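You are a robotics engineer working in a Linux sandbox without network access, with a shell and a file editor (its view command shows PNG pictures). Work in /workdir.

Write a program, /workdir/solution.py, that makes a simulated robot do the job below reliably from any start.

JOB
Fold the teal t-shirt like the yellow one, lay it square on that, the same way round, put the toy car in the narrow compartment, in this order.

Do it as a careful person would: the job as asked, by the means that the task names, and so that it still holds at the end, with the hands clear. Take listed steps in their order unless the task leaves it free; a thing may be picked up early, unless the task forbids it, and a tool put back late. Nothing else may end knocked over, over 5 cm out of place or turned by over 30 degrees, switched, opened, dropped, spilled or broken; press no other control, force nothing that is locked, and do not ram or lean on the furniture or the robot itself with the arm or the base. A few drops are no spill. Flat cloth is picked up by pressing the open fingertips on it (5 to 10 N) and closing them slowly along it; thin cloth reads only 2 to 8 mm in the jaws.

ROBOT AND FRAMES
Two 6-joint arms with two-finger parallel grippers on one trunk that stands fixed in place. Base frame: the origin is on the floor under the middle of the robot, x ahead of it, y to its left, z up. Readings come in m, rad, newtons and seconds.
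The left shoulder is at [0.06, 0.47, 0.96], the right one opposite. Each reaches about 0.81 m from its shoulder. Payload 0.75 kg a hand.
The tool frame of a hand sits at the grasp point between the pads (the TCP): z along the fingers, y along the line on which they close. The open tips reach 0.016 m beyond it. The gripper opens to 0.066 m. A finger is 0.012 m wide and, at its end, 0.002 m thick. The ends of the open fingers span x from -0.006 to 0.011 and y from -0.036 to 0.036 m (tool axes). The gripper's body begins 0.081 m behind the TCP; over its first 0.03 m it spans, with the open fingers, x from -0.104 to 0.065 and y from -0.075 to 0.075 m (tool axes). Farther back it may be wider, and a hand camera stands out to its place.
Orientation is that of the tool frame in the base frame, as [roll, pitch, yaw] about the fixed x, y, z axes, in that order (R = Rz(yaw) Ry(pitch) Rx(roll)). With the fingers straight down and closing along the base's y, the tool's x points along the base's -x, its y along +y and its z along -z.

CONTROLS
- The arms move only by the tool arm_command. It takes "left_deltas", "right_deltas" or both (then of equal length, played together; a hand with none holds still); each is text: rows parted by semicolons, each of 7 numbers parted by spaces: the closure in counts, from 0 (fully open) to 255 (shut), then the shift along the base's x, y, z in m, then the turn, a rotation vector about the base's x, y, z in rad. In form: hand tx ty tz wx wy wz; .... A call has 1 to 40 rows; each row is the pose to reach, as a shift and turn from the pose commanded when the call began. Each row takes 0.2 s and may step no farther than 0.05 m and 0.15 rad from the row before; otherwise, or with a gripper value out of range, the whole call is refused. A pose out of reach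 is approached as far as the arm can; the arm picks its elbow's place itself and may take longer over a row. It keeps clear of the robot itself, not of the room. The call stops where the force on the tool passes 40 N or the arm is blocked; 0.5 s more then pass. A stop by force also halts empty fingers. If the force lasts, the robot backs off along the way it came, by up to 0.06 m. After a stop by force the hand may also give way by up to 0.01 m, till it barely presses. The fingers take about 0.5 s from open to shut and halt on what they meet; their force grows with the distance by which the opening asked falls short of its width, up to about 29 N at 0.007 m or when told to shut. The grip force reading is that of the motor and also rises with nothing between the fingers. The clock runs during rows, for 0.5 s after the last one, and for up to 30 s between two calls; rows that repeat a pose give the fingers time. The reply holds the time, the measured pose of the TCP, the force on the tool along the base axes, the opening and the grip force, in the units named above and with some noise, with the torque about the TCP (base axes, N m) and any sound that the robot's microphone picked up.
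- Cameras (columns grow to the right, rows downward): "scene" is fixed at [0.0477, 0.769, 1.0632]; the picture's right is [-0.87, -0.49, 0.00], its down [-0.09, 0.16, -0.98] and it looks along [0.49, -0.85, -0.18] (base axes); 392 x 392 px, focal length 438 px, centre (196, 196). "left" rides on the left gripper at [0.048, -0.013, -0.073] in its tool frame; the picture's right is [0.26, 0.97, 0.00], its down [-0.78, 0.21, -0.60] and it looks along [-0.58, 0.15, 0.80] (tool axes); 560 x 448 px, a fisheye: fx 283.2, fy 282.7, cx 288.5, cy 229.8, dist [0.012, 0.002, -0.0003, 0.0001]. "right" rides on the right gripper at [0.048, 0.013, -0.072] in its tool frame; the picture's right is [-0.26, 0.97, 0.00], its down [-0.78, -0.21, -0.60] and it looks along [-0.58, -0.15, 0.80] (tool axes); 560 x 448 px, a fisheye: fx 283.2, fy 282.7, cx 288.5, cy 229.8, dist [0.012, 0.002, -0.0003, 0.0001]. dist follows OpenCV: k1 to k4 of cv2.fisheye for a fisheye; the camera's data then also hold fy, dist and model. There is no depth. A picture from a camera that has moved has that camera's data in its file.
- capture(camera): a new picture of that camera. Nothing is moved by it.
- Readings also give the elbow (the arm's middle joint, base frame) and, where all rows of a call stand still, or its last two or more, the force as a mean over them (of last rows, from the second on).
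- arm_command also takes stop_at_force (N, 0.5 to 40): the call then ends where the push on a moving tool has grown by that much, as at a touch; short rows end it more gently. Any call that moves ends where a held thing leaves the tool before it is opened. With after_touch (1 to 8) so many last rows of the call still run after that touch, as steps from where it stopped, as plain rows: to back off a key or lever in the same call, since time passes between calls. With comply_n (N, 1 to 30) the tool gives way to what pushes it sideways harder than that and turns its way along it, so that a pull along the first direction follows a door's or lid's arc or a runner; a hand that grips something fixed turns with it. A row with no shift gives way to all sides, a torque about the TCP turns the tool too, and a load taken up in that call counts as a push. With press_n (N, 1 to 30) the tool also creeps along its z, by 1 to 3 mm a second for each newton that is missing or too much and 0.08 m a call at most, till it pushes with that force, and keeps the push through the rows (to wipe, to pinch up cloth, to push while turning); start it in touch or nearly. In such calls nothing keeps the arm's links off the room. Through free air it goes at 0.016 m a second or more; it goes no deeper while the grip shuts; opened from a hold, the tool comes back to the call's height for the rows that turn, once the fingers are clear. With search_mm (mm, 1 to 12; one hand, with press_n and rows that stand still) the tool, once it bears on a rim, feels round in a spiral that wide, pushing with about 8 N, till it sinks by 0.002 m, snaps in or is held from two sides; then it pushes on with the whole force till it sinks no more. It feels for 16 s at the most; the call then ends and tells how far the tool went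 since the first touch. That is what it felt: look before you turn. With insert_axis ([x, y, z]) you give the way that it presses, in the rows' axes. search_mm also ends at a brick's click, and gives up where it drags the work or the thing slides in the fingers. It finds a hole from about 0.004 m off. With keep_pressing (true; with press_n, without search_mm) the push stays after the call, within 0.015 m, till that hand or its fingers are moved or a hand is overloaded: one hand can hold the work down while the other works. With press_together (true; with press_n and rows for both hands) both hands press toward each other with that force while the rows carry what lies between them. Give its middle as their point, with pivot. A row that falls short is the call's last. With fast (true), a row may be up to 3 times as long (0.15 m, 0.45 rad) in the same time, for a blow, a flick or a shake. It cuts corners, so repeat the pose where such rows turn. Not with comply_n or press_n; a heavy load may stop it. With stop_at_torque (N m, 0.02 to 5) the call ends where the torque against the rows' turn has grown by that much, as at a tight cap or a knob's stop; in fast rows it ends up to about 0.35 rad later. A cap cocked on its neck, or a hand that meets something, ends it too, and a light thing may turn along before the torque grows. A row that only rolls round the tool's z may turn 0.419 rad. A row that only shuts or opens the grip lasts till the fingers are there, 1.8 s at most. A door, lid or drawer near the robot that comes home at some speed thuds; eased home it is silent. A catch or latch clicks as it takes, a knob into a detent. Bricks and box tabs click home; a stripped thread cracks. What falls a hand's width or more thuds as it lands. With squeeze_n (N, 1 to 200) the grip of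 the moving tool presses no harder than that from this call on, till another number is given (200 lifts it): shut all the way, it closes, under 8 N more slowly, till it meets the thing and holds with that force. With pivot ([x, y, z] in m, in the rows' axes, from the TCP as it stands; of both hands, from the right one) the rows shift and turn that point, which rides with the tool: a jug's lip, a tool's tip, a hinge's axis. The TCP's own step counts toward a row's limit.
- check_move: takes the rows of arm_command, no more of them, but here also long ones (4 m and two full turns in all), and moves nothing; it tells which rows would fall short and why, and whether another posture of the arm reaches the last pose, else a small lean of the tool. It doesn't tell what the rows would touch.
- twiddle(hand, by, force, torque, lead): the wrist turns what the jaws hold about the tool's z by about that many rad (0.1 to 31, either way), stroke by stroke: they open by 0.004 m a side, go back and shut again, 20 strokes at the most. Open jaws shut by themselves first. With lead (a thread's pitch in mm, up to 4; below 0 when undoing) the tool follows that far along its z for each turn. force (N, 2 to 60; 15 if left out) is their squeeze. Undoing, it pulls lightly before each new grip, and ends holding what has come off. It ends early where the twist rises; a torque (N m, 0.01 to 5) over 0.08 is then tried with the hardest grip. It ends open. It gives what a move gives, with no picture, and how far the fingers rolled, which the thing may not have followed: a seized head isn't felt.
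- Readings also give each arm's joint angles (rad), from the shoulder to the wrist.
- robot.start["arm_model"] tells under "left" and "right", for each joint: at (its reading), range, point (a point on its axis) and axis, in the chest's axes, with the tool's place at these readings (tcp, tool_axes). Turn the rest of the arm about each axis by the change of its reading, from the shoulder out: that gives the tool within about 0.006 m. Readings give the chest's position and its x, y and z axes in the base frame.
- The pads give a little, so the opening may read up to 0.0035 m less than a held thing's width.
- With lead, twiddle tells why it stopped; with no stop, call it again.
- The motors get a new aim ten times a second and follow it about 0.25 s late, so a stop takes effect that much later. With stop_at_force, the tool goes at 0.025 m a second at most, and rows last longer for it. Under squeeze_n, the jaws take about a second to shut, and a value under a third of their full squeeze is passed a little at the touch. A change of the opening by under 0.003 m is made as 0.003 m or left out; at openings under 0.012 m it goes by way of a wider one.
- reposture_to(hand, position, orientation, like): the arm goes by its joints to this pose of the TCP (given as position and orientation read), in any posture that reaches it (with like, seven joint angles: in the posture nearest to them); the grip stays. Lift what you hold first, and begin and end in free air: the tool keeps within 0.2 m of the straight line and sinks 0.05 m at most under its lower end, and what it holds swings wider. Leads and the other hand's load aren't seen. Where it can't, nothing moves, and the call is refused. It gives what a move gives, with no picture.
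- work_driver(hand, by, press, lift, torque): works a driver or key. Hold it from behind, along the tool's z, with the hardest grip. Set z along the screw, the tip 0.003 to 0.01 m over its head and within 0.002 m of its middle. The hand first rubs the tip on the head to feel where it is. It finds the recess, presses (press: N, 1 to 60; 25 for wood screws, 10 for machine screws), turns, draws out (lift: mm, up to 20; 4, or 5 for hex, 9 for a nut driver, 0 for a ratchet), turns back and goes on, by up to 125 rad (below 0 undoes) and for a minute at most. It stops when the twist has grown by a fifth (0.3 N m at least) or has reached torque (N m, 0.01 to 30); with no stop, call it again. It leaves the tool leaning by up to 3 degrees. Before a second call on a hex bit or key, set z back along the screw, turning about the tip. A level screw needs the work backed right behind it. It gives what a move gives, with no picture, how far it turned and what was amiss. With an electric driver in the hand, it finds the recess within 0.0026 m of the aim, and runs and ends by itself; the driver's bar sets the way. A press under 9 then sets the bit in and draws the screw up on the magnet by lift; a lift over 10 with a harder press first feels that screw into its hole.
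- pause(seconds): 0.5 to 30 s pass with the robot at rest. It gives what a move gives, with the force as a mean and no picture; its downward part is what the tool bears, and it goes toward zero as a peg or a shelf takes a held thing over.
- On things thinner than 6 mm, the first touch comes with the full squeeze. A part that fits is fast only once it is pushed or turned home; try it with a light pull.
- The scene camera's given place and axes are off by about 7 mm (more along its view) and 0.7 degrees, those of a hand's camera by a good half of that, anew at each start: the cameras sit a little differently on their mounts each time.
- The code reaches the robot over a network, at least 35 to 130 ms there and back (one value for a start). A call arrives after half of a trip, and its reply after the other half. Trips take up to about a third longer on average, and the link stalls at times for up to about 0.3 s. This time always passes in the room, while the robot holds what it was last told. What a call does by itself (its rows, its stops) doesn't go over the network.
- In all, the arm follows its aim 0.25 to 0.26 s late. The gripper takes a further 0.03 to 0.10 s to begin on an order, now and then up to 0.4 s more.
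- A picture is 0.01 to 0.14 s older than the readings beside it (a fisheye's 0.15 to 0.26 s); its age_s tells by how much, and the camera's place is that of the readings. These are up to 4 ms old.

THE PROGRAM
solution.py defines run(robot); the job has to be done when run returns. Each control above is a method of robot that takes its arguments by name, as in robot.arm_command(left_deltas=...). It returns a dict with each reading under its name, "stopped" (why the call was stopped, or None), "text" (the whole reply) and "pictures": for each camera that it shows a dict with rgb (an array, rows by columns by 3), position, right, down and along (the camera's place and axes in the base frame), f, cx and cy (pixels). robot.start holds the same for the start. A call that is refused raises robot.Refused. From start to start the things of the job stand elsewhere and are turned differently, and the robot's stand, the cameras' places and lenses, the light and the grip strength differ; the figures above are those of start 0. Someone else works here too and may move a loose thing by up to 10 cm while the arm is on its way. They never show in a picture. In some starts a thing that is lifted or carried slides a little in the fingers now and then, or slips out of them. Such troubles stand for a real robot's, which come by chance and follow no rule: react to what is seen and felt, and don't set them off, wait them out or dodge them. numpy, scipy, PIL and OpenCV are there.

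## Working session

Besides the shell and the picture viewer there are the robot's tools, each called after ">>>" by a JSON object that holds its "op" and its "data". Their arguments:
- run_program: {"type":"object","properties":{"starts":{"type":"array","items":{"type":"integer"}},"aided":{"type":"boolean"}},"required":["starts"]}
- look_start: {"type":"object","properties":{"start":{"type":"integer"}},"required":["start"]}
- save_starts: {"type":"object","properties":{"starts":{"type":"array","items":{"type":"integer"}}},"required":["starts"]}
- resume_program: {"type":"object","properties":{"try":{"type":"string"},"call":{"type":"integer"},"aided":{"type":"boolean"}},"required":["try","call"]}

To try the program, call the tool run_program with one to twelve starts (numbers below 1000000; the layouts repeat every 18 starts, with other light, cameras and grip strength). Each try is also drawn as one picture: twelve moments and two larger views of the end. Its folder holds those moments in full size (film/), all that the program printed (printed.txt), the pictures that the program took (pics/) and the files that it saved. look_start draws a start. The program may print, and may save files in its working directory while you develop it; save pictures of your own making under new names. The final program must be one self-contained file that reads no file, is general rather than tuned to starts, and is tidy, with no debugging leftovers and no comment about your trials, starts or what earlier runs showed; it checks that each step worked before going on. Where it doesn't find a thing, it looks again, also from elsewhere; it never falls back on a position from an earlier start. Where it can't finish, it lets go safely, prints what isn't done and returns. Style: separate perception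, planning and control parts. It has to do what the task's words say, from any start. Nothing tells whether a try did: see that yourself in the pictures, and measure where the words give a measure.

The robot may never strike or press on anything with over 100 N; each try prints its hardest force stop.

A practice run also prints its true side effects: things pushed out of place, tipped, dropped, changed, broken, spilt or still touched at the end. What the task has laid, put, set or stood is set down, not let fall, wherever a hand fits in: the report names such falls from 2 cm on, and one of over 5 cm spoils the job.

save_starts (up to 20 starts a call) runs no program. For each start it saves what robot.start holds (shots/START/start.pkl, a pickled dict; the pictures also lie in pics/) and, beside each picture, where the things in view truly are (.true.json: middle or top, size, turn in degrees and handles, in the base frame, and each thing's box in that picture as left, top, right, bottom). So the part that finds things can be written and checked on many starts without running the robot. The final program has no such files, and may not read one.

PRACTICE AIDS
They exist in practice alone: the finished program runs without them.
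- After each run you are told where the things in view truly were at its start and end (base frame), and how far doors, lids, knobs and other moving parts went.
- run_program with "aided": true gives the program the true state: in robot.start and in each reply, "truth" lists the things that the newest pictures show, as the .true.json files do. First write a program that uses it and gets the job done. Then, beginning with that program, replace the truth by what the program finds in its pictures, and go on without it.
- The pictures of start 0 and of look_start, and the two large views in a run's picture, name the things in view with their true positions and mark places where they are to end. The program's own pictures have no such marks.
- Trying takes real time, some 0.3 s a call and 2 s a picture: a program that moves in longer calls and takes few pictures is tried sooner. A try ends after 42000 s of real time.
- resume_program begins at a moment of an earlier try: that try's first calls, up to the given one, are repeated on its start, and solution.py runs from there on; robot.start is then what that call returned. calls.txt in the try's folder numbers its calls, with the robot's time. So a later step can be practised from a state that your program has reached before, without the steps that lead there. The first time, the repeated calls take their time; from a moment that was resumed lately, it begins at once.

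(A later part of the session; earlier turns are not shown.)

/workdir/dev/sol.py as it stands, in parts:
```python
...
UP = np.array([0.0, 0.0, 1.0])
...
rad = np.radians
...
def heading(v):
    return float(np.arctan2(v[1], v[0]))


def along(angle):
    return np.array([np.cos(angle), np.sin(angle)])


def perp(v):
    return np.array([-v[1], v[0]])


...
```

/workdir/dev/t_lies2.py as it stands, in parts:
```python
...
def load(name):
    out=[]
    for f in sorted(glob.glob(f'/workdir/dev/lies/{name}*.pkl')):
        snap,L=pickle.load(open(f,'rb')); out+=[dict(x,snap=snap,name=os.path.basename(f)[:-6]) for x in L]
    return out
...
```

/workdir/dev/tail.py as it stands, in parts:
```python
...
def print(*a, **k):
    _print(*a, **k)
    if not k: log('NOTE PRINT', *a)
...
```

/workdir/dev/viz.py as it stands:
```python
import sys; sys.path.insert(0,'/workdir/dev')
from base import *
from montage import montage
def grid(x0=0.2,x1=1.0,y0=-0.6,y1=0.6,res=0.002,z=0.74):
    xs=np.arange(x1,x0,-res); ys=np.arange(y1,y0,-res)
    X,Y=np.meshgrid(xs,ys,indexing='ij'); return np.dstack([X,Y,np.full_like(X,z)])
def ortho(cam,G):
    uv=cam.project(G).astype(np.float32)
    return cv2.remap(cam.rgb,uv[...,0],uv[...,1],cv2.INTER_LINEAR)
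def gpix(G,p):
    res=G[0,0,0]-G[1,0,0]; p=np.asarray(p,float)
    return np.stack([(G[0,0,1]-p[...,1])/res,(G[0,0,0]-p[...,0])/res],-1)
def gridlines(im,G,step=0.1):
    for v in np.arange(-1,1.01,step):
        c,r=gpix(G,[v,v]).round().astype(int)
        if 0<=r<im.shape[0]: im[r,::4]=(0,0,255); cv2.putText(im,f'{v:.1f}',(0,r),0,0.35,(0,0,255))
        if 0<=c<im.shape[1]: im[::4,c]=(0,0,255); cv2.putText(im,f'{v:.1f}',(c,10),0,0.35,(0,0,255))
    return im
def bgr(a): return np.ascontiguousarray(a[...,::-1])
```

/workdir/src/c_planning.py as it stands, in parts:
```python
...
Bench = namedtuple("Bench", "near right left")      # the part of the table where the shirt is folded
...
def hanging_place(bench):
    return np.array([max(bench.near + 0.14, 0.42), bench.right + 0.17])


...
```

```bash
cd /workdir/runs; for s in 72 73 74 76 77 78 79 80 81 83 85 86; do echo "== $s"; grep -E "STEP|PRINT|DROP|STOP" 056_start$s/log.txt | sed -e 's/NOTE //' | cut -c1-150 | head -40; done
```

```text
== 72
STEP survey after call 2 t=2.5 real=1
STEP spread after call 34 t=33.5 real=128
DROP hoisting ['left'] 2
PRINT Trouble in spread: a hand was opened for practice
STEP spread after call 52 t=81.8 real=228
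STOP 128.4 right hand out of reach, approached as far as the arm can: row 8 (row 8: joint 6 at its end (1 is at the shoulder); short by 0.005 m and 0.
STOP 129.2 right hand out of reach, approached as far as the arm can: row 1 (row 1: joint 6 at its end (1 is at the shoulder); short by 0.013 m and 0.
STOP 130.1 right hand out of reach, approached as far as the arm can: row 1 (row 1: joint 6 at its end (1 is at the shoulder); short by 0.014 m and 0.
PRINT Trouble in spread: an arm is held up: right hand out of reach, approached as far as the arm can: row 1 (row 1: joint 6 at its end (1 is at the s
STOP 132.4 right hand out of reach, approached as far as the arm can: row 2 (row 2: the arm can't take that pose from this posture; short by 0.022 m a
STOP 133.2 right hand out of reach, approached as far as the arm can: row 1 (row 1: the arm can't take that pose from this posture; short by 0.029 m a
STOP 134.1 right hand out of reach, approached as far as the arm can: row 1 (row 1: the arm can't take that pose from this posture; short by 0.028 m a
PRINT Trouble in letting go: an arm is held up: right hand out of reach, approached as far as the arm can: row 1 (row 1: the arm can't take that pose 
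STEP spread after call 90 t=147.4 real=764
PRINT Trouble in spread: the shirt has not come to lie open
STEP spread after call 125 t=213.0 real=1297
PRINT Trouble in spread: the shirt has not come to lie open
STEP spread after call 159 t=275.7 real=1755
STOP 327.6 right hand out of reach, approached as far as the arm can: row 8 (row 8: joint 4, 6 at its end (1 is at the shoulder); short by 0.014 m and
STOP 328.5 right hand out of reach, approached as far as the arm can: row 1 (row 1: joint 4, 6 at its end (1 is at the shoulder); short by 0.017 m and
STOP 329.3 right hand out of reach, approached as far as the arm can: row 1 (row 1: joint 4, 6 at its end (1 is at the shoulder); short by 0.016 m and
PRINT Trouble in spread: an arm is held up: right hand out of reach, approached as far as the arm can: row 1 (row 1: joint 4, 6 at its end (1 is at th
STOP 332.5 right hand out of reach, approached as far as the arm can: row 5 (row 5: joint 4, 6 at its end (1 is at the shoulder); short by 0.002 m and
STOP 333.5 right hand out of reach, approached as far as the arm can: row 2 (row 2: joint 4, 6 at its end (1 is at the shoulder); short by 0.017 m and
STOP 334.6 right hand out of reach, approached as far as the arm can: row 2 (row 2: joint 4, 6 at its end (1 is at the shoulder); short by 0.013 m and
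PRINT Trouble in letting go: an arm is held up: right hand out of reach, approached as far as the arm can: row 2 (row 2: joint 4, 6 at its end (1 is a
STEP spread after call 199 t=348.9 real=2186
PRINT Trouble in spread: the shirt does not fall open
STEP spread after call 232 t=404.1 real=2496
PRINT Trouble in spread: the shirt has not come to lie open
STEP spread after call 269 t=468.3 real=2946
PRINT Trouble in spread: the shirt has not come to lie open
STEP spread after call 304 t=532.5 real=3333
PRINT Trouble in spread: the right hand lost its hold
STEP spread after call 342 t=599.4 real=3584
PRINT Trouble in spread: the shirt has not come to lie open
STEP spread after call 377 t=661.4 real=3859
PRINT Trouble in spread: the shirt has come to lie on its front
STEP spread after call 412 t=727.6 real=4170
PRINT Trouble in spread: the shirt has not come to lie open
== 73
STEP survey after call 2 t=2.4 real=1
STEP spread after call 34 t=32.0 real=130
DROP diagonal_lay ['left'] 2
PRINT Trouble in spread: the left arm does not reach [0.58 0.39 1.1 ]
STEP spread after call 62 t=102.2 real=556
PRINT Trouble in spread: the shirt has not come to lie open
STEP spread after call 97 t=164.1 real=966
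STOP 213.7 right hand out of reach, approached as far as the arm can: row 9 (row 9: joint 4, 6 at its end (1 is at the shoulder); short by 0.016 m and
STOP 214.5 right hand out of reach, approached as far as the arm can: row 1 (row 1: joint 4, 6 at its end (1 is at the shoulder); short by 0.017 m and
STOP 215.3 right hand out of reach, approached as far as the arm can: row 1 (row 1: joint 4, 6 at its end (1 is at the shoulder); short by 0.023 m and
PRINT Trouble in spread: an arm is held up: right hand out of reach, approached as far as the arm can: row 1 (row 1: joint 4, 6 at its end (1 is at th
STEP spread after call 135 t=231.7 real=1445
STOP 276.6 right hand out of reach, approached as far as the arm can: row 8 (row 8: joint 6 at its end (1 is at the shoulder); short by 0.013 m and 0.
STOP 277.4 right hand out of reach, approached as far as the arm can: row 1 (row 1: joint 6 at its end (1 is at the shoulder); short by 0.015 m and 0.
STOP 278.1 right hand out of reach, approached as far as the arm can: row 1 (row 1: joint 6 at its end (1 is at the shoulder); short by 0.023 m and 0.
PRINT Trouble in spread: an arm is held up: right hand out of reach, approached as far as the arm can: row 1 (row 1: joint 6 at its end (1 is at the s
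STOP 280.4 right hand out of reach, approached as far as the arm can: row 3 (row 3: the arm can't take that pose from this posture; short by 0.01 m an
STOP 281.3 right hand out of reach, approached as far as the arm can: row 1 (row 1: the arm can't take that pose from this posture; short by 0.022 m a
STOP 282.0 right hand out of reach, approached as far as the arm can: row 1 (row 1: the arm can't take that pose from this posture; short by 0.012 m a
PRINT Trouble in letting go: an arm is held up: right hand out of reach, approached as far as the arm can: row 1 (row 1: the arm can't take that pose 
STEP spread after call 173 t=294.5 real=2172
PRINT Trouble in spread: the right hand lost its hold
STEP spread after call 200 t=344.8 real=2508
PRINT Trouble in spread: the shirt has not come to lie open
STEP spread after call 235 t=406.0 real=2914
PRINT Trouble in spread: the shirt has not come to lie open
STEP spread after call 282 t=483.4 real=3382
PRINT Trouble in spread: the shirt has not come to lie open
STEP spread after call 319 t=548.5 real=3692
PRINT Trouble in spread: the shirt has not come to lie open
STEP spread after call 354 t=607.7 real=3959
PRINT Trouble in spread: the right hand lost its hold
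STEP spread after call 383 t=660.7 real=4200
STOP 712.0 right hand out of reach, approached as far as the arm can: row 8 (row 8: joint 6 at its end (1 is at the shoulder); short by 0.012 m and 0.
STOP 712.8 right hand out of reach, approached as far as the arm can: row 1 (row 1: joint 6 at its end (1 is at the shoulder); short by 0.011 m and 0.
STOP 713.6 right hand out of reach, approached as far as the arm can: row 1 (row 1: joint 6 at its end (1 is at the shoulder); short by 0.016 m and 0.
PRINT Trouble in spread: an arm is held up: right hand out of reach, approached as far as the arm can: row 1 (row 1: joint 6 at its end (1 is at the s
STEP spread after call 421 t=729.3 real=4455
PRINT halted
== 74
STEP survey after call 2 t=2.3 real=1
STEP spread after call 34 t=32.0 real=129
DROP diagonal_lay ['right'] 2
PRINT Trouble in spread: a hand was opened for practice
STEP spread after call 63 t=104.0 real=569
STEP fold_side after call 96 t=174.2 real=1131
PRINT halted
== 76
STEP survey after call 2 t=2.5 real=1
STEP spread after call 34 t=33.8 real=130
DROP curtain_lay ['left'] 4
PRINT Trouble in spread: a hand was opened for practice
STEP spread after call 72 t=132.5 real=828
PRINT Trouble in spread: the shirt has not come to lie open
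STEP spread after call 107 t=197.0 real=1286
PRINT Trouble in spread: the shirt has not come to lie open
STEP spread after call 142 t=260.1 real=1783
PRINT Trouble in spread: the shirt has not come to lie open
STEP spread after call 179 t=326.7 real=2219
STOP 378.9 right hand out of reach, approached as far as the arm can: row 8 (row 8: joint 4, 6 at its end (1 is at the shoulder); short by 0.009 m and
STOP 379.7 right hand out of reach, approached as far as the arm can: row 1 (row 1: joint 4, 6 at its end (1 is at the shoulder); short by 0.013 m and
STOP 380.5 right hand out of reach, approached as far as the arm can: row 1 (row 1: joint 4, 6 at its end (1 is at the shoulder); short by 0.02 m and 
PRINT Trouble in spread: an arm is held up: right hand out of reach, approached as far as the arm can: row 1 (row 1: joint 4, 6 at its end (1 is at th
STEP spread after call 217 t=397.3 real=2586
PRINT Trouble in spread: the shirt has not come to lie open
STEP spread after call 252 t=461.7 real=3002
PRINT Trouble in spread: the right hand lost its hold
STEP spread after call 281 t=517.7 real=3338
PRINT Trouble in spread: the shirt has not come to lie open
STEP spread after call 318 t=584.3 real=3798
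STOP 637.2 right hand out of reach, approached as far as the arm can: row 8 (row 8: joint 4, 6 at its end (1 is at the shoulder); short by 0.008 m and
STOP 638.0 right hand out of reach, approached as far as the arm can: row 1 (row 1: joint 4, 6 at its end (1 is at the shoulder); short by 0.011 m and
STOP 638.9 right hand out of reach, approached as far as the arm can: row 1 (row 1: joint 4, 6 at its end (1 is at the shoulder); short by 0.019 m and
PRINT Trouble in spread: an arm is held up: right hand out of reach, approached as far as the arm can: row 1 (row 1: joint 4, 6 at its end (1 is at th
STEP spread after call 356 t=656.1 real=4097
STOP 705.9 right hand out of reach, approached as far as the arm can: row 8 (row 8: joint 4, 6 at its end (1 is at the shoulder); short by 0.015 m and
STOP 706.7 right hand out of reach, approached as far as the arm can: row 1 (row 1: joint 4, 6 at its end (1 is at the shoulder); short by 0.016 m and
STOP 707.5 right hand out of reach, approached as far as the arm can: row 1 (row 1: joint 4, 6 at its end (1 is at the shoulder); short by 0.024 m and
PRINT Trouble in spread: an arm is held up: right hand out of reach, approached as far as the arm can: row 1 (row 1: joint 4, 6 at its end (1 is at th
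STEP spread after call 392 t=724.1 real=4419
PRINT halted
== 77
STEP survey after call 2 t=3.1 real=2
STEP spread after call 34 t=32.6 real=128
DROP curtain_lay ['right'] 4
PRINT Trouble in spread: a hand was opened for practice
STEP spread after call 101 t=166.3 real=831
PRINT Trouble in spread: the shirt has not come to lie open
STEP spread after call 136 t=225.3 real=1360
PRINT Trouble in spread: the shirt has not come to lie open
STEP spread after call 173 t=288.6 real=1845
PRINT Trouble in spread: the shirt has not come to lie open
STEP spread after call 208 t=349.8 real=2220
STOP 399.1 right hand out of reach, approached as far as the arm can: row 9 (row 9: joint 4, 6 at its end (1 is at the shoulder); short by 0.017 m and
STOP 399.8 right hand out of reach, approached as far as the arm can: row 1 (row 1: joint 4, 6 at its end (1 is at the shoulder); short by 0.018 m and
STOP 400.6 right hand out of reach, approached as far as the arm can: row 1 (row 1: joint 4, 6 at its end (1 is at the shoulder); short by 0.026 m and
PRINT Trouble in spread: an arm is held up: right hand out of reach, approached as far as the arm can: row 1 (row 1: joint 4, 6 at its end (1 is at th
STEP spread after call 246 t=416.9 real=2658
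PRINT Trouble in spread: the shirt has not come to lie open
STEP spread after call 281 t=478.4 real=3076
STOP 529.2 right hand out of reach, approached as far as the arm can: row 8 (row 8: joint 6 at its end (1 is at the shoulder); short by 0.018 m and 0.
STOP 530.0 right hand out of reach, approached as far as the arm can: row 1 (row 1: joint 6 at its end (1 is at the shoulder); short by 0.009 m and 0.
STOP 530.8 right hand out of reach, approached as far as the arm can: row 1 (row 1: joint 6 at its end (1 is at the shoulder); short by 0.01 m and 0.0
PRINT Trouble in spread: an arm is held up: right hand out of reach, approached as far as the arm can: row 1 (row 1: joint 6 at its end (1 is at the s
STEP spread after call 319 t=546.7 real=3496
STEP fold_side after call 352 t=620.7 real=3981
PRINT halted
== 78
STEP survey after call 2 t=2.3 real=1
STEP spread after call 34 t=31.9 real=130
STEP fold_side after call 67 t=120.2 real=756
DROP side_fold ['left'] 3
PRINT Trouble in fold_side: a hand was opened for practice
STEP fold_side after call 90 t=158.6 real=1001
PRINT The shirt is folded anew: it does not lie flat on its front with one side folded
STEP spread after call 97 t=166.0 real=1007
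PRINT Trouble in spread: the shirt has not come to lie open
STEP spread after call 131 t=227.7 real=1455
PRINT Trouble in spread: the shirt has come to lie on its front
STEP spread after call 166 t=290.0 real=1982
PRINT Trouble in spread: the shirt has come to lie on its front
STEP spread after call 201 t=350.2 real=2340
STOP 398.1 right hand out of reach, approached as far as the arm can: row 8 (row 8: joint 6 at its end (1 is at the shoulder); short by 0.01 m and 0.0
STOP 398.9 right hand out of reach, approached as far as the arm can: row 1 (row 1: joint 6 at its end (1 is at the shoulder); short by 0.014 m and 0.
STOP 399.7 right hand out of reach, approached as far as the arm can: row 1 (row 1: joint 6 at its end (1 is at the shoulder); short by 0.023 m and 0.
PRINT Trouble in spread: an arm is held up: right hand out of reach, approached as far as the arm can: row 1 (row 1: joint 6 at its end (1 is at the s
STEP spread after call 239 t=416.4 real=2694
PRINT Trouble in spread: the shirt has not come to lie open
STEP spread after call 276 t=480.3 real=3175
PRINT Trouble in spread: the shirt has come to lie on its front
STEP spread after call 320 t=551.6 real=3510
STOP 599.9 right hand out of reach, approached as far as the arm can: row 8 (row 8: joint 6 at its end (1 is at the shoulder); short by 0.009 m and 0.
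STOP 600.7 right hand out of reach, approached as far as the arm can: row 1 (row 1: joint 6 at its end (1 is at the shoulder); short by 0.014 m and 0.
STOP 601.5 right hand out of reach, approached as far as the arm can: row 1 (row 1: joint 6 at its end (1 is at the shoulder); short by 0.021 m and 0.
PRINT Trouble in spread: an arm is held up: right hand out of reach, approached as far as the arm can: row 1 (row 1: joint 6 at its end (1 is at the s
STEP spread after call 358 t=617.9 real=3796
PRINT Trouble in spread: the shirt has not come to lie open
STEP spread after call 402 t=689.5 real=4118
STOP 736.6 right hand out of reach, approached as far as the arm can: row 8 (row 8: joint 6 at its end (1 is at the shoulder); short by 0.012 m and 0.
STOP 737.4 right hand out of reach, approached as far as the arm can: row 1 (row 1: joint 6 at its end (1 is at the shoulder); short by 0.015 m and 0.
STOP 738.1 right hand out of reach, approached as far as the arm can: row 1 (row 1: joint 6 at its end (1 is at the shoulder); short by 0.023 m and 0.
PRINT Trouble in spread: an arm is held up: right hand out of reach, approached as far as the arm can: row 1 (row 1: joint 6 at its end (1 is at the s
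< truncated lines 185-195 >
...al=1242
STEP fold_side after call 146 t=274.0 real=2010
PRINT The shirt is folded anew: it does not lie flat on its front with one side folded
STEP spread after call 153 t=283.6 real=2021
PRINT Trouble in spread: the shirt has come to lie on its front
STEP spread after call 187 t=343.8 real=2436
PRINT Trouble in spread: the shirt has come to lie on its front
STEP spread after call 222 t=404.3 real=2817
STOP 453.1 right hand out of reach, approached as far as the arm can: row 9 (row 9: joint 6 at its end (1 is at the shoulder); short by 0.009 m and 0.
STOP 454.0 right hand out of reach, approached as far as the arm can: row 1 (row 1: joint 6 at its end (1 is at the shoulder); short by 0.011 m and 0.
STOP 454.8 right hand out of reach, approached as far as the arm can: row 1 (row 1: joint 6 at its end (1 is at the shoulder); short by 0.017 m and 0.
PRINT Trouble in spread: an arm is held up: right hand out of reach, approached as far as the arm can: row 1 (row 1: joint 6 at its end (1 is at the s
STEP spread after call 258 t=471.0 real=3145
PRINT Trouble in spread: the shirt has not come to lie open
STEP spread after call 293 t=532.6 real=3480
PRINT Trouble in spread: the shirt has not come to lie open
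STEP spread after call 328 t=595.0 real=3872
PRINT Trouble in spread: the shirt has come to lie on its front
STEP spread after call 372 t=669.2 real=4192
STOP 715.4 right hand out of reach, approached as far as the arm can: row 8 (row 8: joint 4, 6 at its end (1 is at the shoulder); short by 0.019 m and
STOP 716.2 right hand out of reach, approached as far as the arm can: row 1 (row 1: joint 4, 6 at its end (1 is at the shoulder); short by 0.02 m and 
STOP 717.0 right hand out of reach, approached as far as the arm can: row 1 (row 1: joint 4, 6 at its end (1 is at the shoulder); short by 0.029 m and
PRINT Trouble in spread: an arm is held up: right hand out of reach, approached as far as the arm can: row 1 (row 1: joint 4, 6 at its end (1 is at th
STOP 719.6 right hand out of reach, approached as far as the arm can: row 5 (row 5: joint 4, 6 at its end (1 is at the shoulder); short by 0.008 m and
STOP 720.6 right hand out of reach, approached as far as the arm can: row 2 (row 2: joint 4, 6 at its end (1 is at the shoulder); short by 0.009 m and
STOP 721.7 right hand out of reach, approached as far as the arm can: row 2 (row 2: joint 4, 6 at its end (1 is at the shoulder); short by 0.006 m and
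PRINT Trouble in letting go: an arm is held up: right hand out of reach, approached as far as the arm can: row 2 (row 2: joint 4, 6 at its end (1 is a
STEP spread after call 410 t=735.9 real=4405
PRINT halted
== 80
STEP survey after call 2 t=2.4 real=1
STEP spread after call 34 t=31.9 real=127
STEP fold_side after call 96 t=157.8 real=788
STEP fold_across after call 117 t=197.8 real=1051
STEP fold_across after call 128 t=221.7 real=1181
DROP collar_flip ['left'] 4
PRINT Trouble in fold_across: a hand was opened for practice
STEP fold_across after call 148 t=258.8 real=1560
PRINT The shirt is folded anew: its sides are not folded in
STEP spread after call 164 t=276.8 real=1575
PRINT Trouble in spread: the shirt has not come to lie open
STEP spread after call 207 t=350.3 real=2127
PRINT Trouble in spread: the shirt has not come to lie open
STEP spread after call 241 t=409.9 real=2469
STOP 460.6 right hand out of reach, approached as far as the arm can: row 8 (row 8: joint 4, 6 at its end (1 is at the shoulder); short by 0.009 m and
STOP 461.4 right hand out of reach, approached as far as the arm can: row 1 (row 1: joint 4, 6 at its end (1 is at the shoulder); short by 0.011 m and
STOP 462.2 right hand out of reach, approached as far as the arm can: row 1 (row 1: joint 4, 6 at its end (1 is at the shoulder); short by 0.017 m and
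PRINT Trouble in spread: an arm is held up: right hand out of reach, approached as far as the arm can: row 1 (row 1: joint 4, 6 at its end (1 is at th
STEP spread after call 279 t=478.7 real=2905
PRINT Trouble in spread: the shirt has not come to lie open
STEP spread after call 316 t=547.2 real=3429
PRINT Trouble in spread: the shirt has not come to lie open
STEP spread after call 351 t=607.8 real=3777
PRINT Trouble in spread: the shirt has not come to lie open
STEP spread after call 386 t=667.4 real=4093
STOP 724.1 right hand out of reach, approached as far as the arm can: row 8 (row 8: joint 4, 6 at its end (1 is at the shoulder); short by 0.015 m and
STOP 724.9 right hand out of reach, approached as far as the arm can: row 1 (row 1: joint 4, 6 at its end (1 is at the shoulder); short by 0.018 m and
STOP 725.6 right hand out of reach, approached as far as the arm can: row 1 (row 1: joint 4, 6 at its end (1 is at the shoulder); short by 0.027 m and
PRINT Trouble in spread: an arm is held up: right hand out of reach, approached as far as the arm can: row 1 (row 1: joint 4, 6 at its end (1 is at th
STEP spread after call 424 t=742.0 real=4397
PRINT halted
== 81
STEP survey after call 2 t=2.3 real=1
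STEP spread after call 34 t=32.3 real=124
STEP fold_side after call 67 t=121.0 real=822
STEP fold_across after call 92 t=164.6 real=1040
STEP fold_across after call 112 t=198.3 real=1160
DROP collar_flip ['right'] 5
PRINT Trouble in fold_across: a hand was opened for practice
STEP fold_across after call 132 t=238.5 real=1534
PRINT The shirt is folded anew: its sides are not folded in
STEP spread after call 148 t=257.1 real=1550
PRINT Trouble in spread: the right hand lost its hold
STEP spread after call 185 t=319.7 real=1936
PRINT Trouble in spread: the teal shirt is not seen
STEP spread after call 205 t=344.1 real=1954
PRINT Trouble in spread: the teal shirt is not seen
STEP spread after call 225 t=368.2 real=1972
PRINT Trouble in spread: the teal shirt is not seen
STEP spread after call 245 t=392.7 real=1990
PRINT Trouble in spread: the teal shirt is not seen
STEP spread after call 265 t=416.8 real=2008
PRINT Trouble in spread: the teal shirt is not seen
STEP spread after call 285 t=441.1 real=2025
PRINT Trouble in spread: the teal shirt is not seen
STEP spread after call 305 t=464.7 real=2042
PRINT Trouble in spread: the teal shirt is not seen
STEP spread after call 325 t=489.2 real=2059
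PRINT Trouble in spread: the teal shirt is not seen
STEP spread after call 345 t=512.9 real=2075
PRINT Trouble in spread: the teal shirt is not seen
STEP spread after call 365 t=537.5 real=2092
PRINT Trouble in spread: the teal shirt is not seen
STEP spread after call 385 t=561.6 real=2109
PRINT Trouble in spread: the teal shirt is not seen
STEP spread after call 405 t=586.1 real=2125
PRINT Trouble in spread: the teal shirt is not seen
STEP spread after call 425 t=610.1 real=2142
PRINT Trouble in spread: the teal shirt is not seen
STEP spread after call 445 t=634.7 real=2160
PRINT Trouble in spread: the teal shirt is not seen
STEP spread after call 465 t=658.4 real=2178
== 83
STEP survey after call 2 t=2.1 real=1
STEP spread after call 34 t=31.5 real=129
STEP fold_side after call 67 t=118.0 real=675
STEP fold_across after call 83 t=150.6 real=880
STEP fold_across after call 94 t=175.0 real=995
STEP lay_on_pile after call 107 t=204.0 real=1276
STEP lay_on_pile after call 143 t=261.5 real=1322
DROP carrying ['left'] 3
PRINT Trouble in lay_on_pile: a hand was opened for practice
STEP lay_on_pile after call 171 t=310.2 real=1741
PRINT The shirt is folded anew: its front is not on top
STEP spread after call 178 t=317.9 real=1748
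PRINT Trouble in spread: the shirt has not come to lie open
STEP spread after call 243 t=423.4 real=2231
PRINT Trouble in spread: the shirt has not come to lie open
STEP spread after call 278 t=481.7 real=2581
PRINT Trouble in spread: the right hand lost its hold
STEP spread after call 307 t=535.3 real=2913
PRINT Trouble in spread: the teal shirt is not seen
STEP spread after call 327 t=558.8 real=2930
PRINT Trouble in spread: the teal shirt is not seen
STEP spread after call 347 t=582.1 real=2947
PRINT Trouble in spread: the teal shirt is not seen
STEP spread after call 367 t=605.5 real=2963
PRINT Trouble in spread: the teal shirt is not seen
STEP spread after call 387 t=628.6 real=2980
PRINT Trouble in spread: the teal shirt is not seen
STEP spread after call 407 t=651.9 real=2997
PRINT Trouble in spread: the teal shirt is not seen
STEP spread after call 427 t=674.8 real=3013
PRINT Trouble in spread: the teal shirt is not seen
STEP spread after call 447 t=698.2 real=3030
PRINT Trouble in spread: the teal shirt is not seen
STEP spread after call 467 t=721.5 real=3046
PRINT Trouble in spread: the teal shirt is not seen
STEP spread after call 487 t=745.1 real=3063
PRINT Trouble in spread: the teal shirt is not seen
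STEP spread after call 507 t=768.0 real=3080
PRINT Trouble in spread: the teal shirt is not seen
STEP spread after call 527 t=791.4 real=3096
== 85
STEP survey after call 2 t=2.4 real=1
STEP spread after call 34 t=32.1 real=132
STEP fold_side after call 96 t=158.3 real=805
STEP fold_across after call 112 t=194.7 real=1061
STEP fold_across after call 123 t=218.4 real=1196
STEP lay_on_pile after call 136 t=247.5 real=1452
STEP lay_on_pile after call 172 t=307.2 real=1499
STEP lay_on_pile after call 195 t=338.9 real=1524
DROP carrying ['right'] 5
PRINT Trouble in lay_on_pile: a hand was opened for practice
STEP lay_on_pile after call 223 t=396.9 real=2113
PRINT The shirt is folded anew: its front is not on top
STEP spread after call 230 t=404.6 real=2119
PRINT Trouble in spread: the right hand lost its hold
STEP spread after call 287 t=499.9 real=2514
STOP 551.3 right hand out of reach, approached as far as the arm can: row 9 (row 9: joint 4, 6 at its end (1 is at the shoulder); short by 0.018 m and
STOP 552.1 right hand out of reach, approached as far as the arm can: row 1 (row 1: joint 4, 6 at its end (1 is at the shoulder); short by 0.018 m and
STOP 552.9 right hand out of reach, approached as far as the arm can: row 1 (row 1: joint 4, 6 at its end (1 is at the shoulder); short by 0.027 m and
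PRINT Trouble in spread: an arm is held up: right hand out of reach, approached as far as the arm can: row 1 (row 1: joint 4, 6 at its end (1 is at th
STEP spread after call 325 t=569.0 real=2904
STOP 619.4 right hand out of reach, approached as far as the arm can: row 9 (row 9: joint 6 at its end (1 is at the shoulder); short by 0.007 m and 0.
STOP 620.1 right hand out of reach, approached as far as the arm can: row 1 (row 1: joint 6 at its end (1 is at the shoulder); short by 0.027 m and 0.
STOP 620.9 right hand out of reach, approached as far as the arm can: row 1 (row 1: joint 6 at its end (1 is at the shoulder); short by 0.019 m and 0.
PRINT Trouble in spread: an arm is held up: right hand out of reach, approached as far as the arm can: row 1 (row 1: joint 6 at its end (1 is at the s
STEP spread after call 363 t=637.1 real=3265
STOP 690.5 right hand out of reach, approached as far as the arm can: row 9 (row 9: joint 6 at its end (1 is at the shoulder); short by 0.006 m and 0.
STOP 691.2 right hand out of reach, approached as far as the arm can: row 1 (row 1: joint 6 at its end (1 is at the shoulder); short by 0.03 m and 0.1
STOP 692.0 right hand out of reach, approached as far as the arm can: row 1 (row 1: joint 6 at its end (1 is at the shoulder); short by 0.019 m and 0.
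PRINT Trouble in spread: an arm is held up: right hand out of reach, approached as far as the arm can: row 1 (row 1: joint 6 at its end (1 is at the s
STEP spread after call 401 t=708.1 real=3543
PRINT Trouble in spread: the shirt does not fall open
STEP spread after call 425 t=758.3 real=3843
PRINT Trouble in spread: the shirt has not come to lie open
STEP spread after call 460 t=822.0 real=4153
STOP 873.2 right hand out of reach, approached as far as the arm can: row 9 (row 9: joint 6 at its end (1 is at the shoulder); short by 0.006 m and 0.
STOP 874.0 right hand out of reach, approached as far as the arm can: row 1 (row 1: joint 6 at its end (1 is at the shoulder); short by 0.03 m and 0.1
STOP 874.8 right hand out of reach, approached as far as the arm can: row 1 (row 1: joint 6 at its end (1 is at the shoulder); short by 0.02 m and 0.1
PRINT Trouble in spread: an arm is held up: right hand out of reach, approached as far as the arm can: row 1 (row 1: joint 6 at its end (1 is at the s
STEP spread after call 498 t=891.0 real=4393
PRINT halted
== 86
STEP survey after call 2 t=2.5 real=1
STEP spread after call 34 t=31.5 real=124
STEP fold_side after call 67 t=117.7 real=737
STEP fold_across after call 83 t=148.5 real=939
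STEP fold_across after call 94 t=171.3 real=1058
STEP lay_on_pile after call 107 t=199.4 real=1339
STEP lay_on_pile after call 143 t=261.3 real=1387
DROP carrying ['left', 'right'] 5
PRINT Trouble in lay_on_pile: a hand was opened for practice
STEP lay_on_pile after call 168 t=304.8 real=1711
STEP check_pile after call 184 t=322.5 real=1725
PRINT The shirt is folded anew: it is not of the yellow one's size
STEP spread after call 190 t=328.2 real=1730
STEP fetch after call 196 t=334.6 real=1735
STEP spread after call 209 t=360.0 real=2045
PRINT Trouble in spread: the shirt has not come to lie open
STEP spread after call 286 t=480.5 real=2545
PRINT Trouble in spread: the shirt has not come to lie open
STEP spread after call 321 t=538.8 real=2968
PRINT Trouble in spread: the shirt has not come to lie open
STEP spread after call 356 t=596.5 real=3277
PRINT Trouble in spread: the shirt has come to lie on its front
STEP spread after call 391 t=661.2 real=3592
PRINT Trouble in spread: the shirt has not come to lie open
STEP spread after call 426 t=719.8 real=3890
STOP 765.4 right hand out of reach, approached as far as the arm can: row 7 (row 7: joint 6 at its end (1 is at the shoulder); short by 0.011 m and 0.
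STOP 766.1 right hand out of reach, approached as far as the arm can: row 1 (row 1: joint 6 at its end (1 is at the shoulder); short by 0.018 m and 0.
STOP 766.9 right hand out of reach, approached as far as the arm can: row 1 (row 1: joint 6 at its end (1 is at the shoulder); short by 0.029 m and 0.
PRINT Trouble in spread: an arm is held up: right hand out of reach, approached as far as the arm can: row 1 (row 1: joint 6 at its end (1 is at the s
STOP 768.9 right hand out of reach, approached as far as the arm can: row 2 (row 2: the arm can't take that pose from this posture; short by 0.002 m a
STOP 769.8 right hand out of reach, approached as far as the arm can: row 1 (row 1: the arm can't take that pose from this posture; short by 0.01 m an
STOP 770.6 right hand out of reach, approached as far as the arm can: row 1 (row 1: the arm can't take that pose from this posture; short by 0.01 m an
PRINT Trouble in letting go: an arm is held up: right hand out of reach, approached as far as the arm can: row 1 (row 1: the arm can't take that pose 
STEP spread after call 464 t=783.3 real=4207
PRINT halted
```

```bash
cd /workdir/dev; cat t_lies2.py; ls lies | head -40; python3 t_lies2.py 6 266 056_start78 0 30 | cut -c1-200
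```

```text
"""python3 t_lies2.py cols N name [from to]: gallery of condensed looks"""
from h import *
import tv
from viz import grid,gpix
def load(name):
    out=[]
    for f in sorted(glob.glob(f'/workdir/dev/lies/{name}*.pkl')):
        snap,L=pickle.load(open(f,'rb')); out+=[dict(x,snap=snap,name=os.path.basename(f)[:-6]) for x in L]
    return out
def views_of(x):
    snap=x['snap']; arms={h:Arm(snap['model'][h],np.array(snap['chest'])) for h in HANDS}
    for h in HANDS: arms[h].errors=snap['errors'][h]
    return arms,[View(s['pic'],arms[s['side']],Pose(*s['read'][s['side']])) for s in x['shots']]
if __name__=='__main__':
    N=int(sys.argv[2]); L=load(sys.argv[3]); a,b=(int(v) for v in sys.argv[4:6]) if len(sys.argv)>4 else (0,99); ims=[];lab=[]
    G=grid(0.24,0.76,-0.06,0.46,0.52/N,0.745)
    for i,x in list(enumerate(L))[a:b]:
        im=tv.topview(x['shots'][0],G)[:N,:N].copy()
        for h,(w,p) in x['shut'][:1]: cv2.circle(im,tuple(int(v) for v in gpix(G,p)),7,(0,255,255),2)
        held=''
        r=[p for h,(w,p) in x['shut'] if h=='right']
        if r and x['hang']: dd=np.linalg.norm(np.array(x['hang'][-1])-r[-1],axis=1); held=f'R{dd.argmin()}({dd.min()*100:.0f})'
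        ims.append(im); lab.append(f"{i} {held}")
        print(i,x['name'],x['shut'][:1],x['ends'][-1:],held,[m[18:60] for m in x['msg']], x['hang'] and np.round(np.array(x['hang'][-1])[:,2],2))
    montage(ims,int(sys.argv[1]),'/workdir/dev/t.png',1,lab)
055_start58_0.pkl
055_start58_1.pkl
055_start58_2.pkl
055_start58_3.pkl
056_start72_0.pkl
056_start73_0.pkl
056_start74_0.pkl
056_start76_0.pkl
056_start77_0.pkl
056_start78_0.pkl
056_start79_0.pkl
056_start80_0.pkl
056_start81_0.pkl
056_start83_0.pkl
056_start85_0.pkl
056_start86_0.pkl
0 056_start78 [('left', (0.004, [0.33, 0.215, 0.742]))] [[[0.416, 0.068, 0.92], [0.417, 0.117, 0.924]]] R1(2) [] [1.05 0.9  0.92 1.32 1.13]
1 056_start78 [('left', (0.0026, [0.423, 0.287, 0.742]))] [[[0.407, 0.064, 0.953]]] R1(3) [' the shirt has not come to lie open'] [0.99 0.94 1.09 1.19 1.32]
2 056_start78 [('left', (0.0046, [0.446, 0.331, 0.742]))] [[[0.36, 0.12, 0.907], [0.437, 0.174, 0.927]]] R1(2) [' the shirt has come to lie on its front'] [1.04 0.89 0.92 1.36 1.15]
3 056_start78 [('left', (0.0033, [0.487, 0.077, 0.743]))] [[[0.402, 0.111, 0.91]]] R0(2) [' the shirt has come to lie on its front'] [0.89 1.04 1.35 0.92 1.13]
4 056_start78 [('left', (0.0046, [0.484, 0.05, 0.744]))] [[[0.387, 0.056, 0.898], [0.395, 0.155, 0.902]]] R2(2) [' an arm is held up: right hand out of reac'] [1.04 0.88 0.9  1.33 1.11]
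5 056_start78 [('left', (0.0007, [0.501, 0.137, 0.742]))] [[[0.427, 0.139, 0.949]]] R1(3) [' the shirt has not come to lie open'] [0.94 0.94 1.16 1.13 1.32]
6 056_start78 [('left', (0.005, [0.404, 0.232, 0.742]))] [[[0.394, 0.082, 0.897], [0.379, 0.179, 0.905]]] R0(2) [' the shirt has come to lie on its front'] [0.88 1.02 1.34 0.9  1.11]
7 056_start78 [('left', (0.0033, [0.468, 0.009, 0.744]))] [[[0.391, 0.073, 0.889], [0.382, 0.143, 0.893]]] R2(3) [' an arm is held up: right hand out of reac'] [1.04 0.88 0.89 1.33 1.11]
8 056_start78 [('left', (0.0056, [0.36, 0.153, 0.743]))] [[[0.393, 0.125, 0.939], [0.409, 0.082, 0.963]]] R2(1) [' the shirt has not come to lie open'] [1.1  0.94 0.93 1.3  1.12]
9 056_start78 [('left', (0.003, [0.499, 0.335, 0.742]))] [[[0.386, 0.128, 0.89]]] R2(4) [' an arm is held up: right hand out of reac'] [1.35 1.08 0.88 1.03 0.95]
```

View /workdir/dev/t.png

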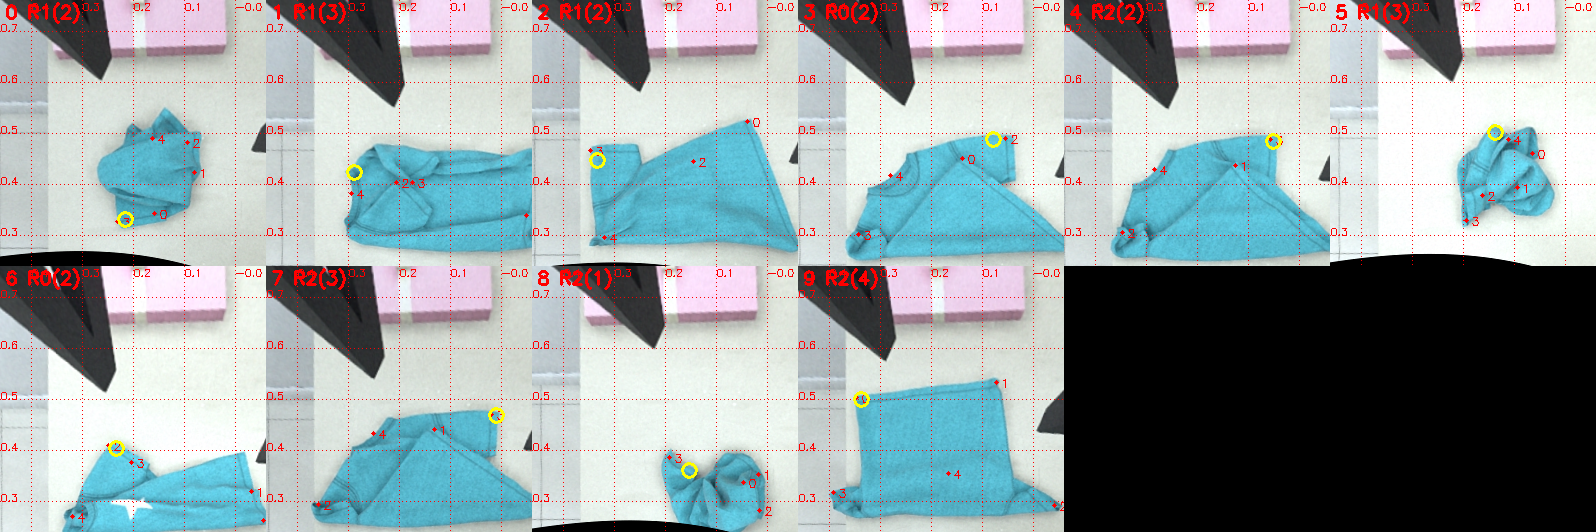

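```bash
cd /workdir/dev; cat t_lies.py; python3 - <<'E'
from t_lies2 import *
L=load('056_')
last=None
for i,x in enumerate(L):
    if x['name']!=last: print(); print(x['name'][-2:],end=': '); last=x['name']
    H=np.array(x['hang'][0]) if x['hang'] else None
    if H is None: print(f'{i}:-',end=' | '); continue
    r=[(w,p) for h,(w,p) in x['shut'] if h=='right']
    k=H[:,2].argmax(); lo=np.argsort(H[:,2])[:2]
    held=''.join(str(np.linalg.norm(H-p,axis=1).argmin())+('' if w>0.0007 else 'x') for w,p in r[:3])
    m=(x['msg'] or ['OK'])[0]; m=[t for t in ('lie open','front','held up','lost','fall open','practice','reach','OK','not seen','caught') if t in m][0]
    print(f"{i}:L{k}({(1.335-H[k,2])*100:.0f}) lo{lo[0]}{lo[1]}+{(H[lo[1],2]-H[lo[0],2])*100:.0f} R{held} {m}",end=' | ')
E
```

```text
"""python3 t_lies.py RUN_startS ... : condense each spread step's look into dev/lies/RUN.pkl (two shots a step)"""
from h import *
import re, tv
os.makedirs('lies', exist_ok=True)
for run in sys.argv[1:]:
  for p in sorted(glob.glob(f'/workdir/runs/{run}*')):
    name=os.path.basename(p); L=open(p+'/log.txt').read().split('NOTE STEP '); S=pickle.load(open(p+'/log.pkl','rb')); snap=pickle.load(open(p+'/snaps.pkl','rb'))[-1]; out=[]
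    for part in L[1:]:
        if not part.startswith('spread'): continue
        m=[x for x in re.finditer(r'find_shirt n=(\d+) shot=(\d+)',part.split('corner_to_lift')[0])]
        if not m: continue
        last=int(m[-1][2]); first=last-int(m[-1][1])+1
        shut=[(x[1],eval(x[2])) for x in re.finditer(r"SHUT \{'(\w+)': (\(.*\))\}",part)]
        ends=re.findall(r'hanging_ends \((.*), array',part); hang=re.findall(r'shot \d+ right (\[\[.*\]\]) (\[.*\])',part)
        out.append(dict(ids=(first,last),shots=[S[i] for i in range(first,min(first+2,last+1))],shut=shut,ends=[eval(e) for e in ends],hang=[eval(a)+[eval(b)] for a,b in hang],msg=re.findall(r'PRINT (.*)',part)))
    for k in range(0,len(out),16): pickle.dump((snap,out[k:k+16]),open(f'lies/{name}_{k//16}.pkl','wb'))
    print(name,len(out))

72: 0:- | 1:L4(-0) lo01+1 R0x held up | 2:L3(5) lo21+7 R2 lie open | 3:L0(2) lo24+4 R2 lie open | 4:L3(-1) lo12+3 R2x held up | 5:L4(5) lo03+1 R fall open | 6:L2(8) lo30+3 R3 lie open | 7:L3(-0) lo21+1 R2 lie open | 8:L1(0) lo34+14 R3 lost | 9:L1(-1) lo34+6 R4 lie open | 10:L3(-2) lo12+1 R1 front | 11:L2(2) lo30+0 R0 lie open | 
73: 12:L3(0) lo12+2 R1 reach | 13:L1(0) lo34+6 R3 lie open | 14:L2(-2) lo03+3 R3x held up | 15:L0(1) lo24+3 R4x held up | 16:L4(7) lo01+0 R1 lost | 17:L4(5) lo01+1 R1 lie open | 18:L4(7) lo10+0 R1 lie open | 19:L4(12) lo10+2 R1 lie open | 20:L0(-1) lo24+7 R2 lie open | 21:L3(-3) lo12+2 R1 lost | 22:L3(1) lo12+1 R1x held up | 
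74: 23:L3(1) lo12+2 R1 practice | 24:L3(-0) lo12+2 R1 OK | 
76: 25:L3(1) lo12+2 R1 practice | 26:L3(2) lo21+1 R2 lie open | 27:L0(-2) lo24+7 R2 lie open | 28:L3(-2) lo12+3 R1 lie open | 29:L1(-1) lo34+7 R3x held up | 30:L1(-0) lo34+6 R3 lie open | 31:L2(-0) lo03+3 R0 lost | 32:L2(-2) lo03+3 R3 lie open | 33:L0(-1) lo24+6 R2x held up | 34:L2(0) lo03+0 R0x held up | 
77: 35:L0(59) lo12+0 R11 practice | 36:L4(4) lo01+5 R0 lie open | 37:L3(0) lo12+1 R2 lie open | 38:L0(-1) lo24+6 R2 lie open | 39:L3(-2) lo12+2 R1x held up | 40:L1(5) lo34+9 R3 lie open | 41:L2(-1) lo03+1 R3x held up | 42:L3(1) lo12+2 R1 OK | 
78: 43:L3(1) lo12+2 R1 OK | 44:L4(1) lo10+5 R1 lie open | 45:L3(-2) lo12+3 R1 front | 46:L2(-1) lo03+3 R0 front | 47:L3(0) lo12+1 R2x held up | 48:L4(1) lo01+1 R1 lie open | 49:L2(-0) lo03+2 R0 front | 50:L3(1) lo12+2 R2x held up | 51:L3(4) lo21+2 R2 lie open | 52:L0(-2) lo24+7 R2x held up | 
79: 53:L3(0) lo12+1 R1 OK | 54:L3(-2) lo21+4 R1 OK | 55:L4(6) lo01+6 R0 front | 56:L3(-0) lo12+3 R1 front | 57:L1(-1) lo34+7 R3x held up | 58:L3(-1) lo21+1 R2 lie open | 59:L0(-2) lo24+6 R2 lie open | 60:L2(2) lo03+6 R0 front | 61:L3(-1) lo12+3 R1x held up | 
80: 62:L0(59) lo12+0 R11 OK | 63:L2(15) lo30+9 R3 lie open | 64:L0(-1) lo24+6 R2 lie open | 65:L3(2) lo21+1 R2x held up | 66:L2(3) lo30+3 R3 lie open | 67:L1(-0) lo34+7 R3 lie open | 68:L2(1) lo31+18 R3 lie open | 69:L3(-2) lo12+3 R1x held up | 
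81: 70:L3(1) lo12+2 R1 OK | 71:L1(1) lo34+5 R3 lost | 
83: 72:L3(0) lo12+1 R1 OK | 73:L4(55) lo30+1 R24 lie open | 74:L0(-2) lo24+8 R2 lie open | 75:L3(-1) lo12+2 R2 lost | 
85: 76:L0(59) lo12+0 R21 OK | 77:L4(56) lo23+0 R04 lost | 78:L2(-1) lo03+2 R3x held up | 79:L3(1) lo12+2 R2x held up | 80:L1(0) lo34+6 R3x held up | 81:L4(6) lo10+1 R fall open | 82:L3(2) lo12+5 R1 lie open | 83:L1(-1) lo34+5 R3x held up | 
86: 84:L3(1) lo12+2 R1 OK | 85:L3(51) lo01+0 R OK | 86:L4(55) lo10+0 R443 lie open | 87:L0(5) lo24+5 R2 lie open | 88:L0(6) lo24+5 R2 lie open | 89:L2(-1) lo03+3 R0 front | 90:L3(-1) lo12+2 R1 lie open | 91:L3(-1) lo12+1 R2x held up | 
```

```bash
cd /workdir/dev; python3 - <<'E'
from t_lies2 import *
L=load('056_')
rows=[]
for i,x in enumerate(L):
    if not x['hang'] or not x['ends']: continue
    r=[(w,p) for h,(w,p) in x['shut'] if h=='right' and p[2]>0.85]
    Hs=[np.array(h) for h in x['hang'] if np.array(h)[:,2].max()>1.2]
    if not r or len(Hs)<2: continue
    H=Hs[1]; w,p=r[0]; p=np.array(p); E=np.array(x['ends'][0]); e=E[np.linalg.norm(E-p,axis=1).argmin()]
    bench=Bench(*x['snap']['job']['bench'][2]); sh=np.array([0.06,-0.47]); a=heading(hanging_place(bench)-sh)-rad(35)
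    M=np.array([np.append(along(a),0),np.append(perp(along(a)),0),UP]); ho=np.linalg.norm(e[:2]-sh)>0.725
    k=np.linalg.norm(H[:4]-(e-[0,0,0.016]),axis=1).argmin()
    rows.append((w>0.0007,f"{i:2d} w={w:.4f} {'HO' if ho else '  '} k={k} corner-end={(M@(H[k]-e)*1000).round().astype(int)} tip-end={(M@(p-e)*1000).round().astype(int)} swing={np.linalg.norm(Hs[0][k]-Hs[1][k])*1000:.0f} n={len(E)}"))
for ok,s in sorted(rows,key=lambda r:r[0])[:52]: print(s)
E
```

```text
 1 w=0.0000    k=0 corner-end=[ 10 -14 -12] tip-end=[  9   1 -13] swing=1 n=1
 4 w=0.0000    k=2 corner-end=[ -3  64 -26] tip-end=[ 28  23 -53] swing=7 n=4
14 w=0.0000    k=3 corner-end=[-12   6  -7] tip-end=[ 40 -36 -32] swing=5 n=2
15 w=0.0000    k=2 corner-end=[-10 -66  -7] tip-end=[  9   1 -10] swing=11 n=1
22 w=0.0000    k=1 corner-end=[ -7  -3 -18] tip-end=[-22  56 -21] swing=7 n=2
29 w=0.0000 HO k=3 corner-end=[ 23  42 -23] tip-end=[-40 -41 -11] swing=8 n=1
33 w=0.0000 HO k=2 corner-end=[  7  36 -18] tip-end=[-31 -33 -14] swing=1 n=1
34 w=0.0000    k=0 corner-end=[-11 -35 -12] tip-end=[ 10  -2 -11] swing=5 n=2
39 w=0.0000 HO k=1 corner-end=[ -8   2 -16] tip-end=[-35 -33 -12] swing=4 n=2
41 w=0.0000    k=0 corner-end=[-20 -30 -21] tip-end=[-23  54 -55] swing=28 n=3
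47 w=0.0000 HO k=2 corner-end=[26 -9 -5] tip-end=[-22 -24 -12] swing=3 n=2
50 w=0.0000 HO k=2 corner-end=[ -6 -26   1] tip-end=[-30 -32  -9] swing=2 n=2
52 w=0.0007    k=2 corner-end=[ -9 -53  -7] tip-end=[  8  -1 -12] swing=6 n=1
57 w=0.0000    k=3 corner-end=[ 19  19 -21] tip-end=[  8   0 -13] swing=2 n=1
61 w=0.0000    k=1 corner-end=[  7 -17 -20] tip-end=[  9   0 -10] swing=6 n=1
65 w=0.0000    k=2 corner-end=[  2 -16 -12] tip-end=[ 41 -43  -5] swing=6 n=2
69 w=0.0000 HO k=1 corner-end=[  7   2 -19] tip-end=[-49 -45 -16] swing=7 n=2
78 w=0.0000 HO k=0 corner-end=[  6 -48 -11] tip-end=[-59 -49 -10] swing=3 n=2
79 w=0.0003    k=2 corner-end=[ -3  -1 -21] tip-end=[-26  66 -30] swing=1 n=2
80 w=0.0000 HO k=3 corner-end=[-48   7 -16] tip-end=[-21 -28 -13] swing=9 n=1
83 w=0.0004 HO k=3 corner-end=[ 14  13 -13] tip-end=[-19 -26 -11] swing=7 n=1
91 w=0.0003    k=1 corner-end=[-61  19 -17] tip-end=[  9   0 -10] swing=6 n=3
 2 w=0.0019    k=2 corner-end=[-12  12 -22] tip-end=[  9   0 -14] swing=3 n=1
 3 w=0.0023 HO k=2 corner-end=[-31  -9 -25] tip-end=[-12 -18  -9] swing=13 n=1
 6 w=0.0023 HO k=3 corner-end=[ 11   1 -17] tip-end=[-26 -29  -9] swing=0 n=2
 7 w=0.0030    k=2 corner-end=[ 13  10 -16] tip-end=[  9   0 -10] swing=1 n=2
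 8 w=0.0008 HO k=3 corner-end=[ 27  -5 -23] tip-end=[-62 -51 -10] swing=5 n=1
 9 w=0.0042    k=3 corner-end=[-49  18 -26] tip-end=[  9   0 -10] swing=8 n=1
10 w=0.0011    k=1 corner-end=[-17  -6 -20] tip-end=[  9   0 -10] swing=9 n=2
11 w=0.0019    k=0 corner-end=[ 15  -6 -26] tip-end=[-19  11 -27] swing=1 n=2
12 w=0.0019    k=1 corner-end=[-14  -2 -16] tip-end=[  9   0 -11] swing=2 n=2
13 w=0.0015    k=3 corner-end=[-34   3 -18] tip-end=[  8   0 -11] swing=2 n=1
16 w=0.0009    k=1 corner-end=[  0 -11  55] tip-end=[  9   1 -14] swing=2 n=1
17 w=0.0022    k=1 corner-end=[44 -8 63] tip-end=[ 10  -1 -11] swing=9 n=1
18 w=0.0012 HO k=1 corner-end=[35 -7 59] tip-end=[ -8 -14 -12] swing=2 n=1
19 w=0.0015 HO k=1 corner-end=[ 6  5 54] tip-end=[-52 -43 -14] swing=5 n=1
20 w=0.0022    k=2 corner-end=[ -4 -18 -15] tip-end=[  7   1 -11] swing=4 n=1
21 w=0.0028 HO k=1 corner-end=[-11 -22 -13] tip-end=[-28 -29 -13] swing=2 n=2
23 w=0.0024    k=1 corner-end=[  1  -6 -17] tip-end=[ 9  1 -7] swing=12 n=2
24 w=0.0020    k=1 corner-end=[ -3  -7 -18] tip-end=[ 8  0 -9] swing=1 n=2
25 w=0.0021    k=1 corner-end=[ -2  -9 -21] tip-end=[10 -1 -9] swing=10 n=2
26 w=0.0022    k=2 corner-end=[ -8 -16 -13] tip-end=[  8  -1 -10] swing=20 n=2
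27 w=0.0012    k=2 corner-end=[-41  -5 -18] tip-end=[  9   0 -11] swing=13 n=1
28 w=0.0062 HO k=1 corner-end=[ -8 -19 -21] tip-end=[-44 -39 -12] swing=2 n=2
30 w=0.0014    k=3 corner-end=[-50   2 -19] tip-end=[  9   0 -11] swing=4 n=1
31 w=0.0083    k=3 corner-end=[  0   1 -11] tip-end=[ 45 -36 -26] swing=4 n=2
32 w=0.0022 HO k=0 corner-end=[  6  -5 -21] tip-end=[-38 -35 -15] swing=5 n=1
35 w=0.0023    k=1 corner-end=[-11  -4 -17] tip-end=[  7  -1 -10] swing=4 n=2
36 w=0.0019    k=0 corner-end=[-43  14  -9] tip-end=[ 10   1 -10] swing=2 n=1
37 w=0.0015 HO k=2 corner-end=[  3 -15 -10] tip-end=[-15 -23 -11] swing=3 n=2
38 w=0.0023    k=2 corner-end=[-43 -53 -18] tip-end=[  8  -1 -11] swing=1 n=1
40 w=0.0027    k=3 corner-end=[ -5  -8 -15] tip-end=[ 9 -1 -8] swing=2 n=1
```

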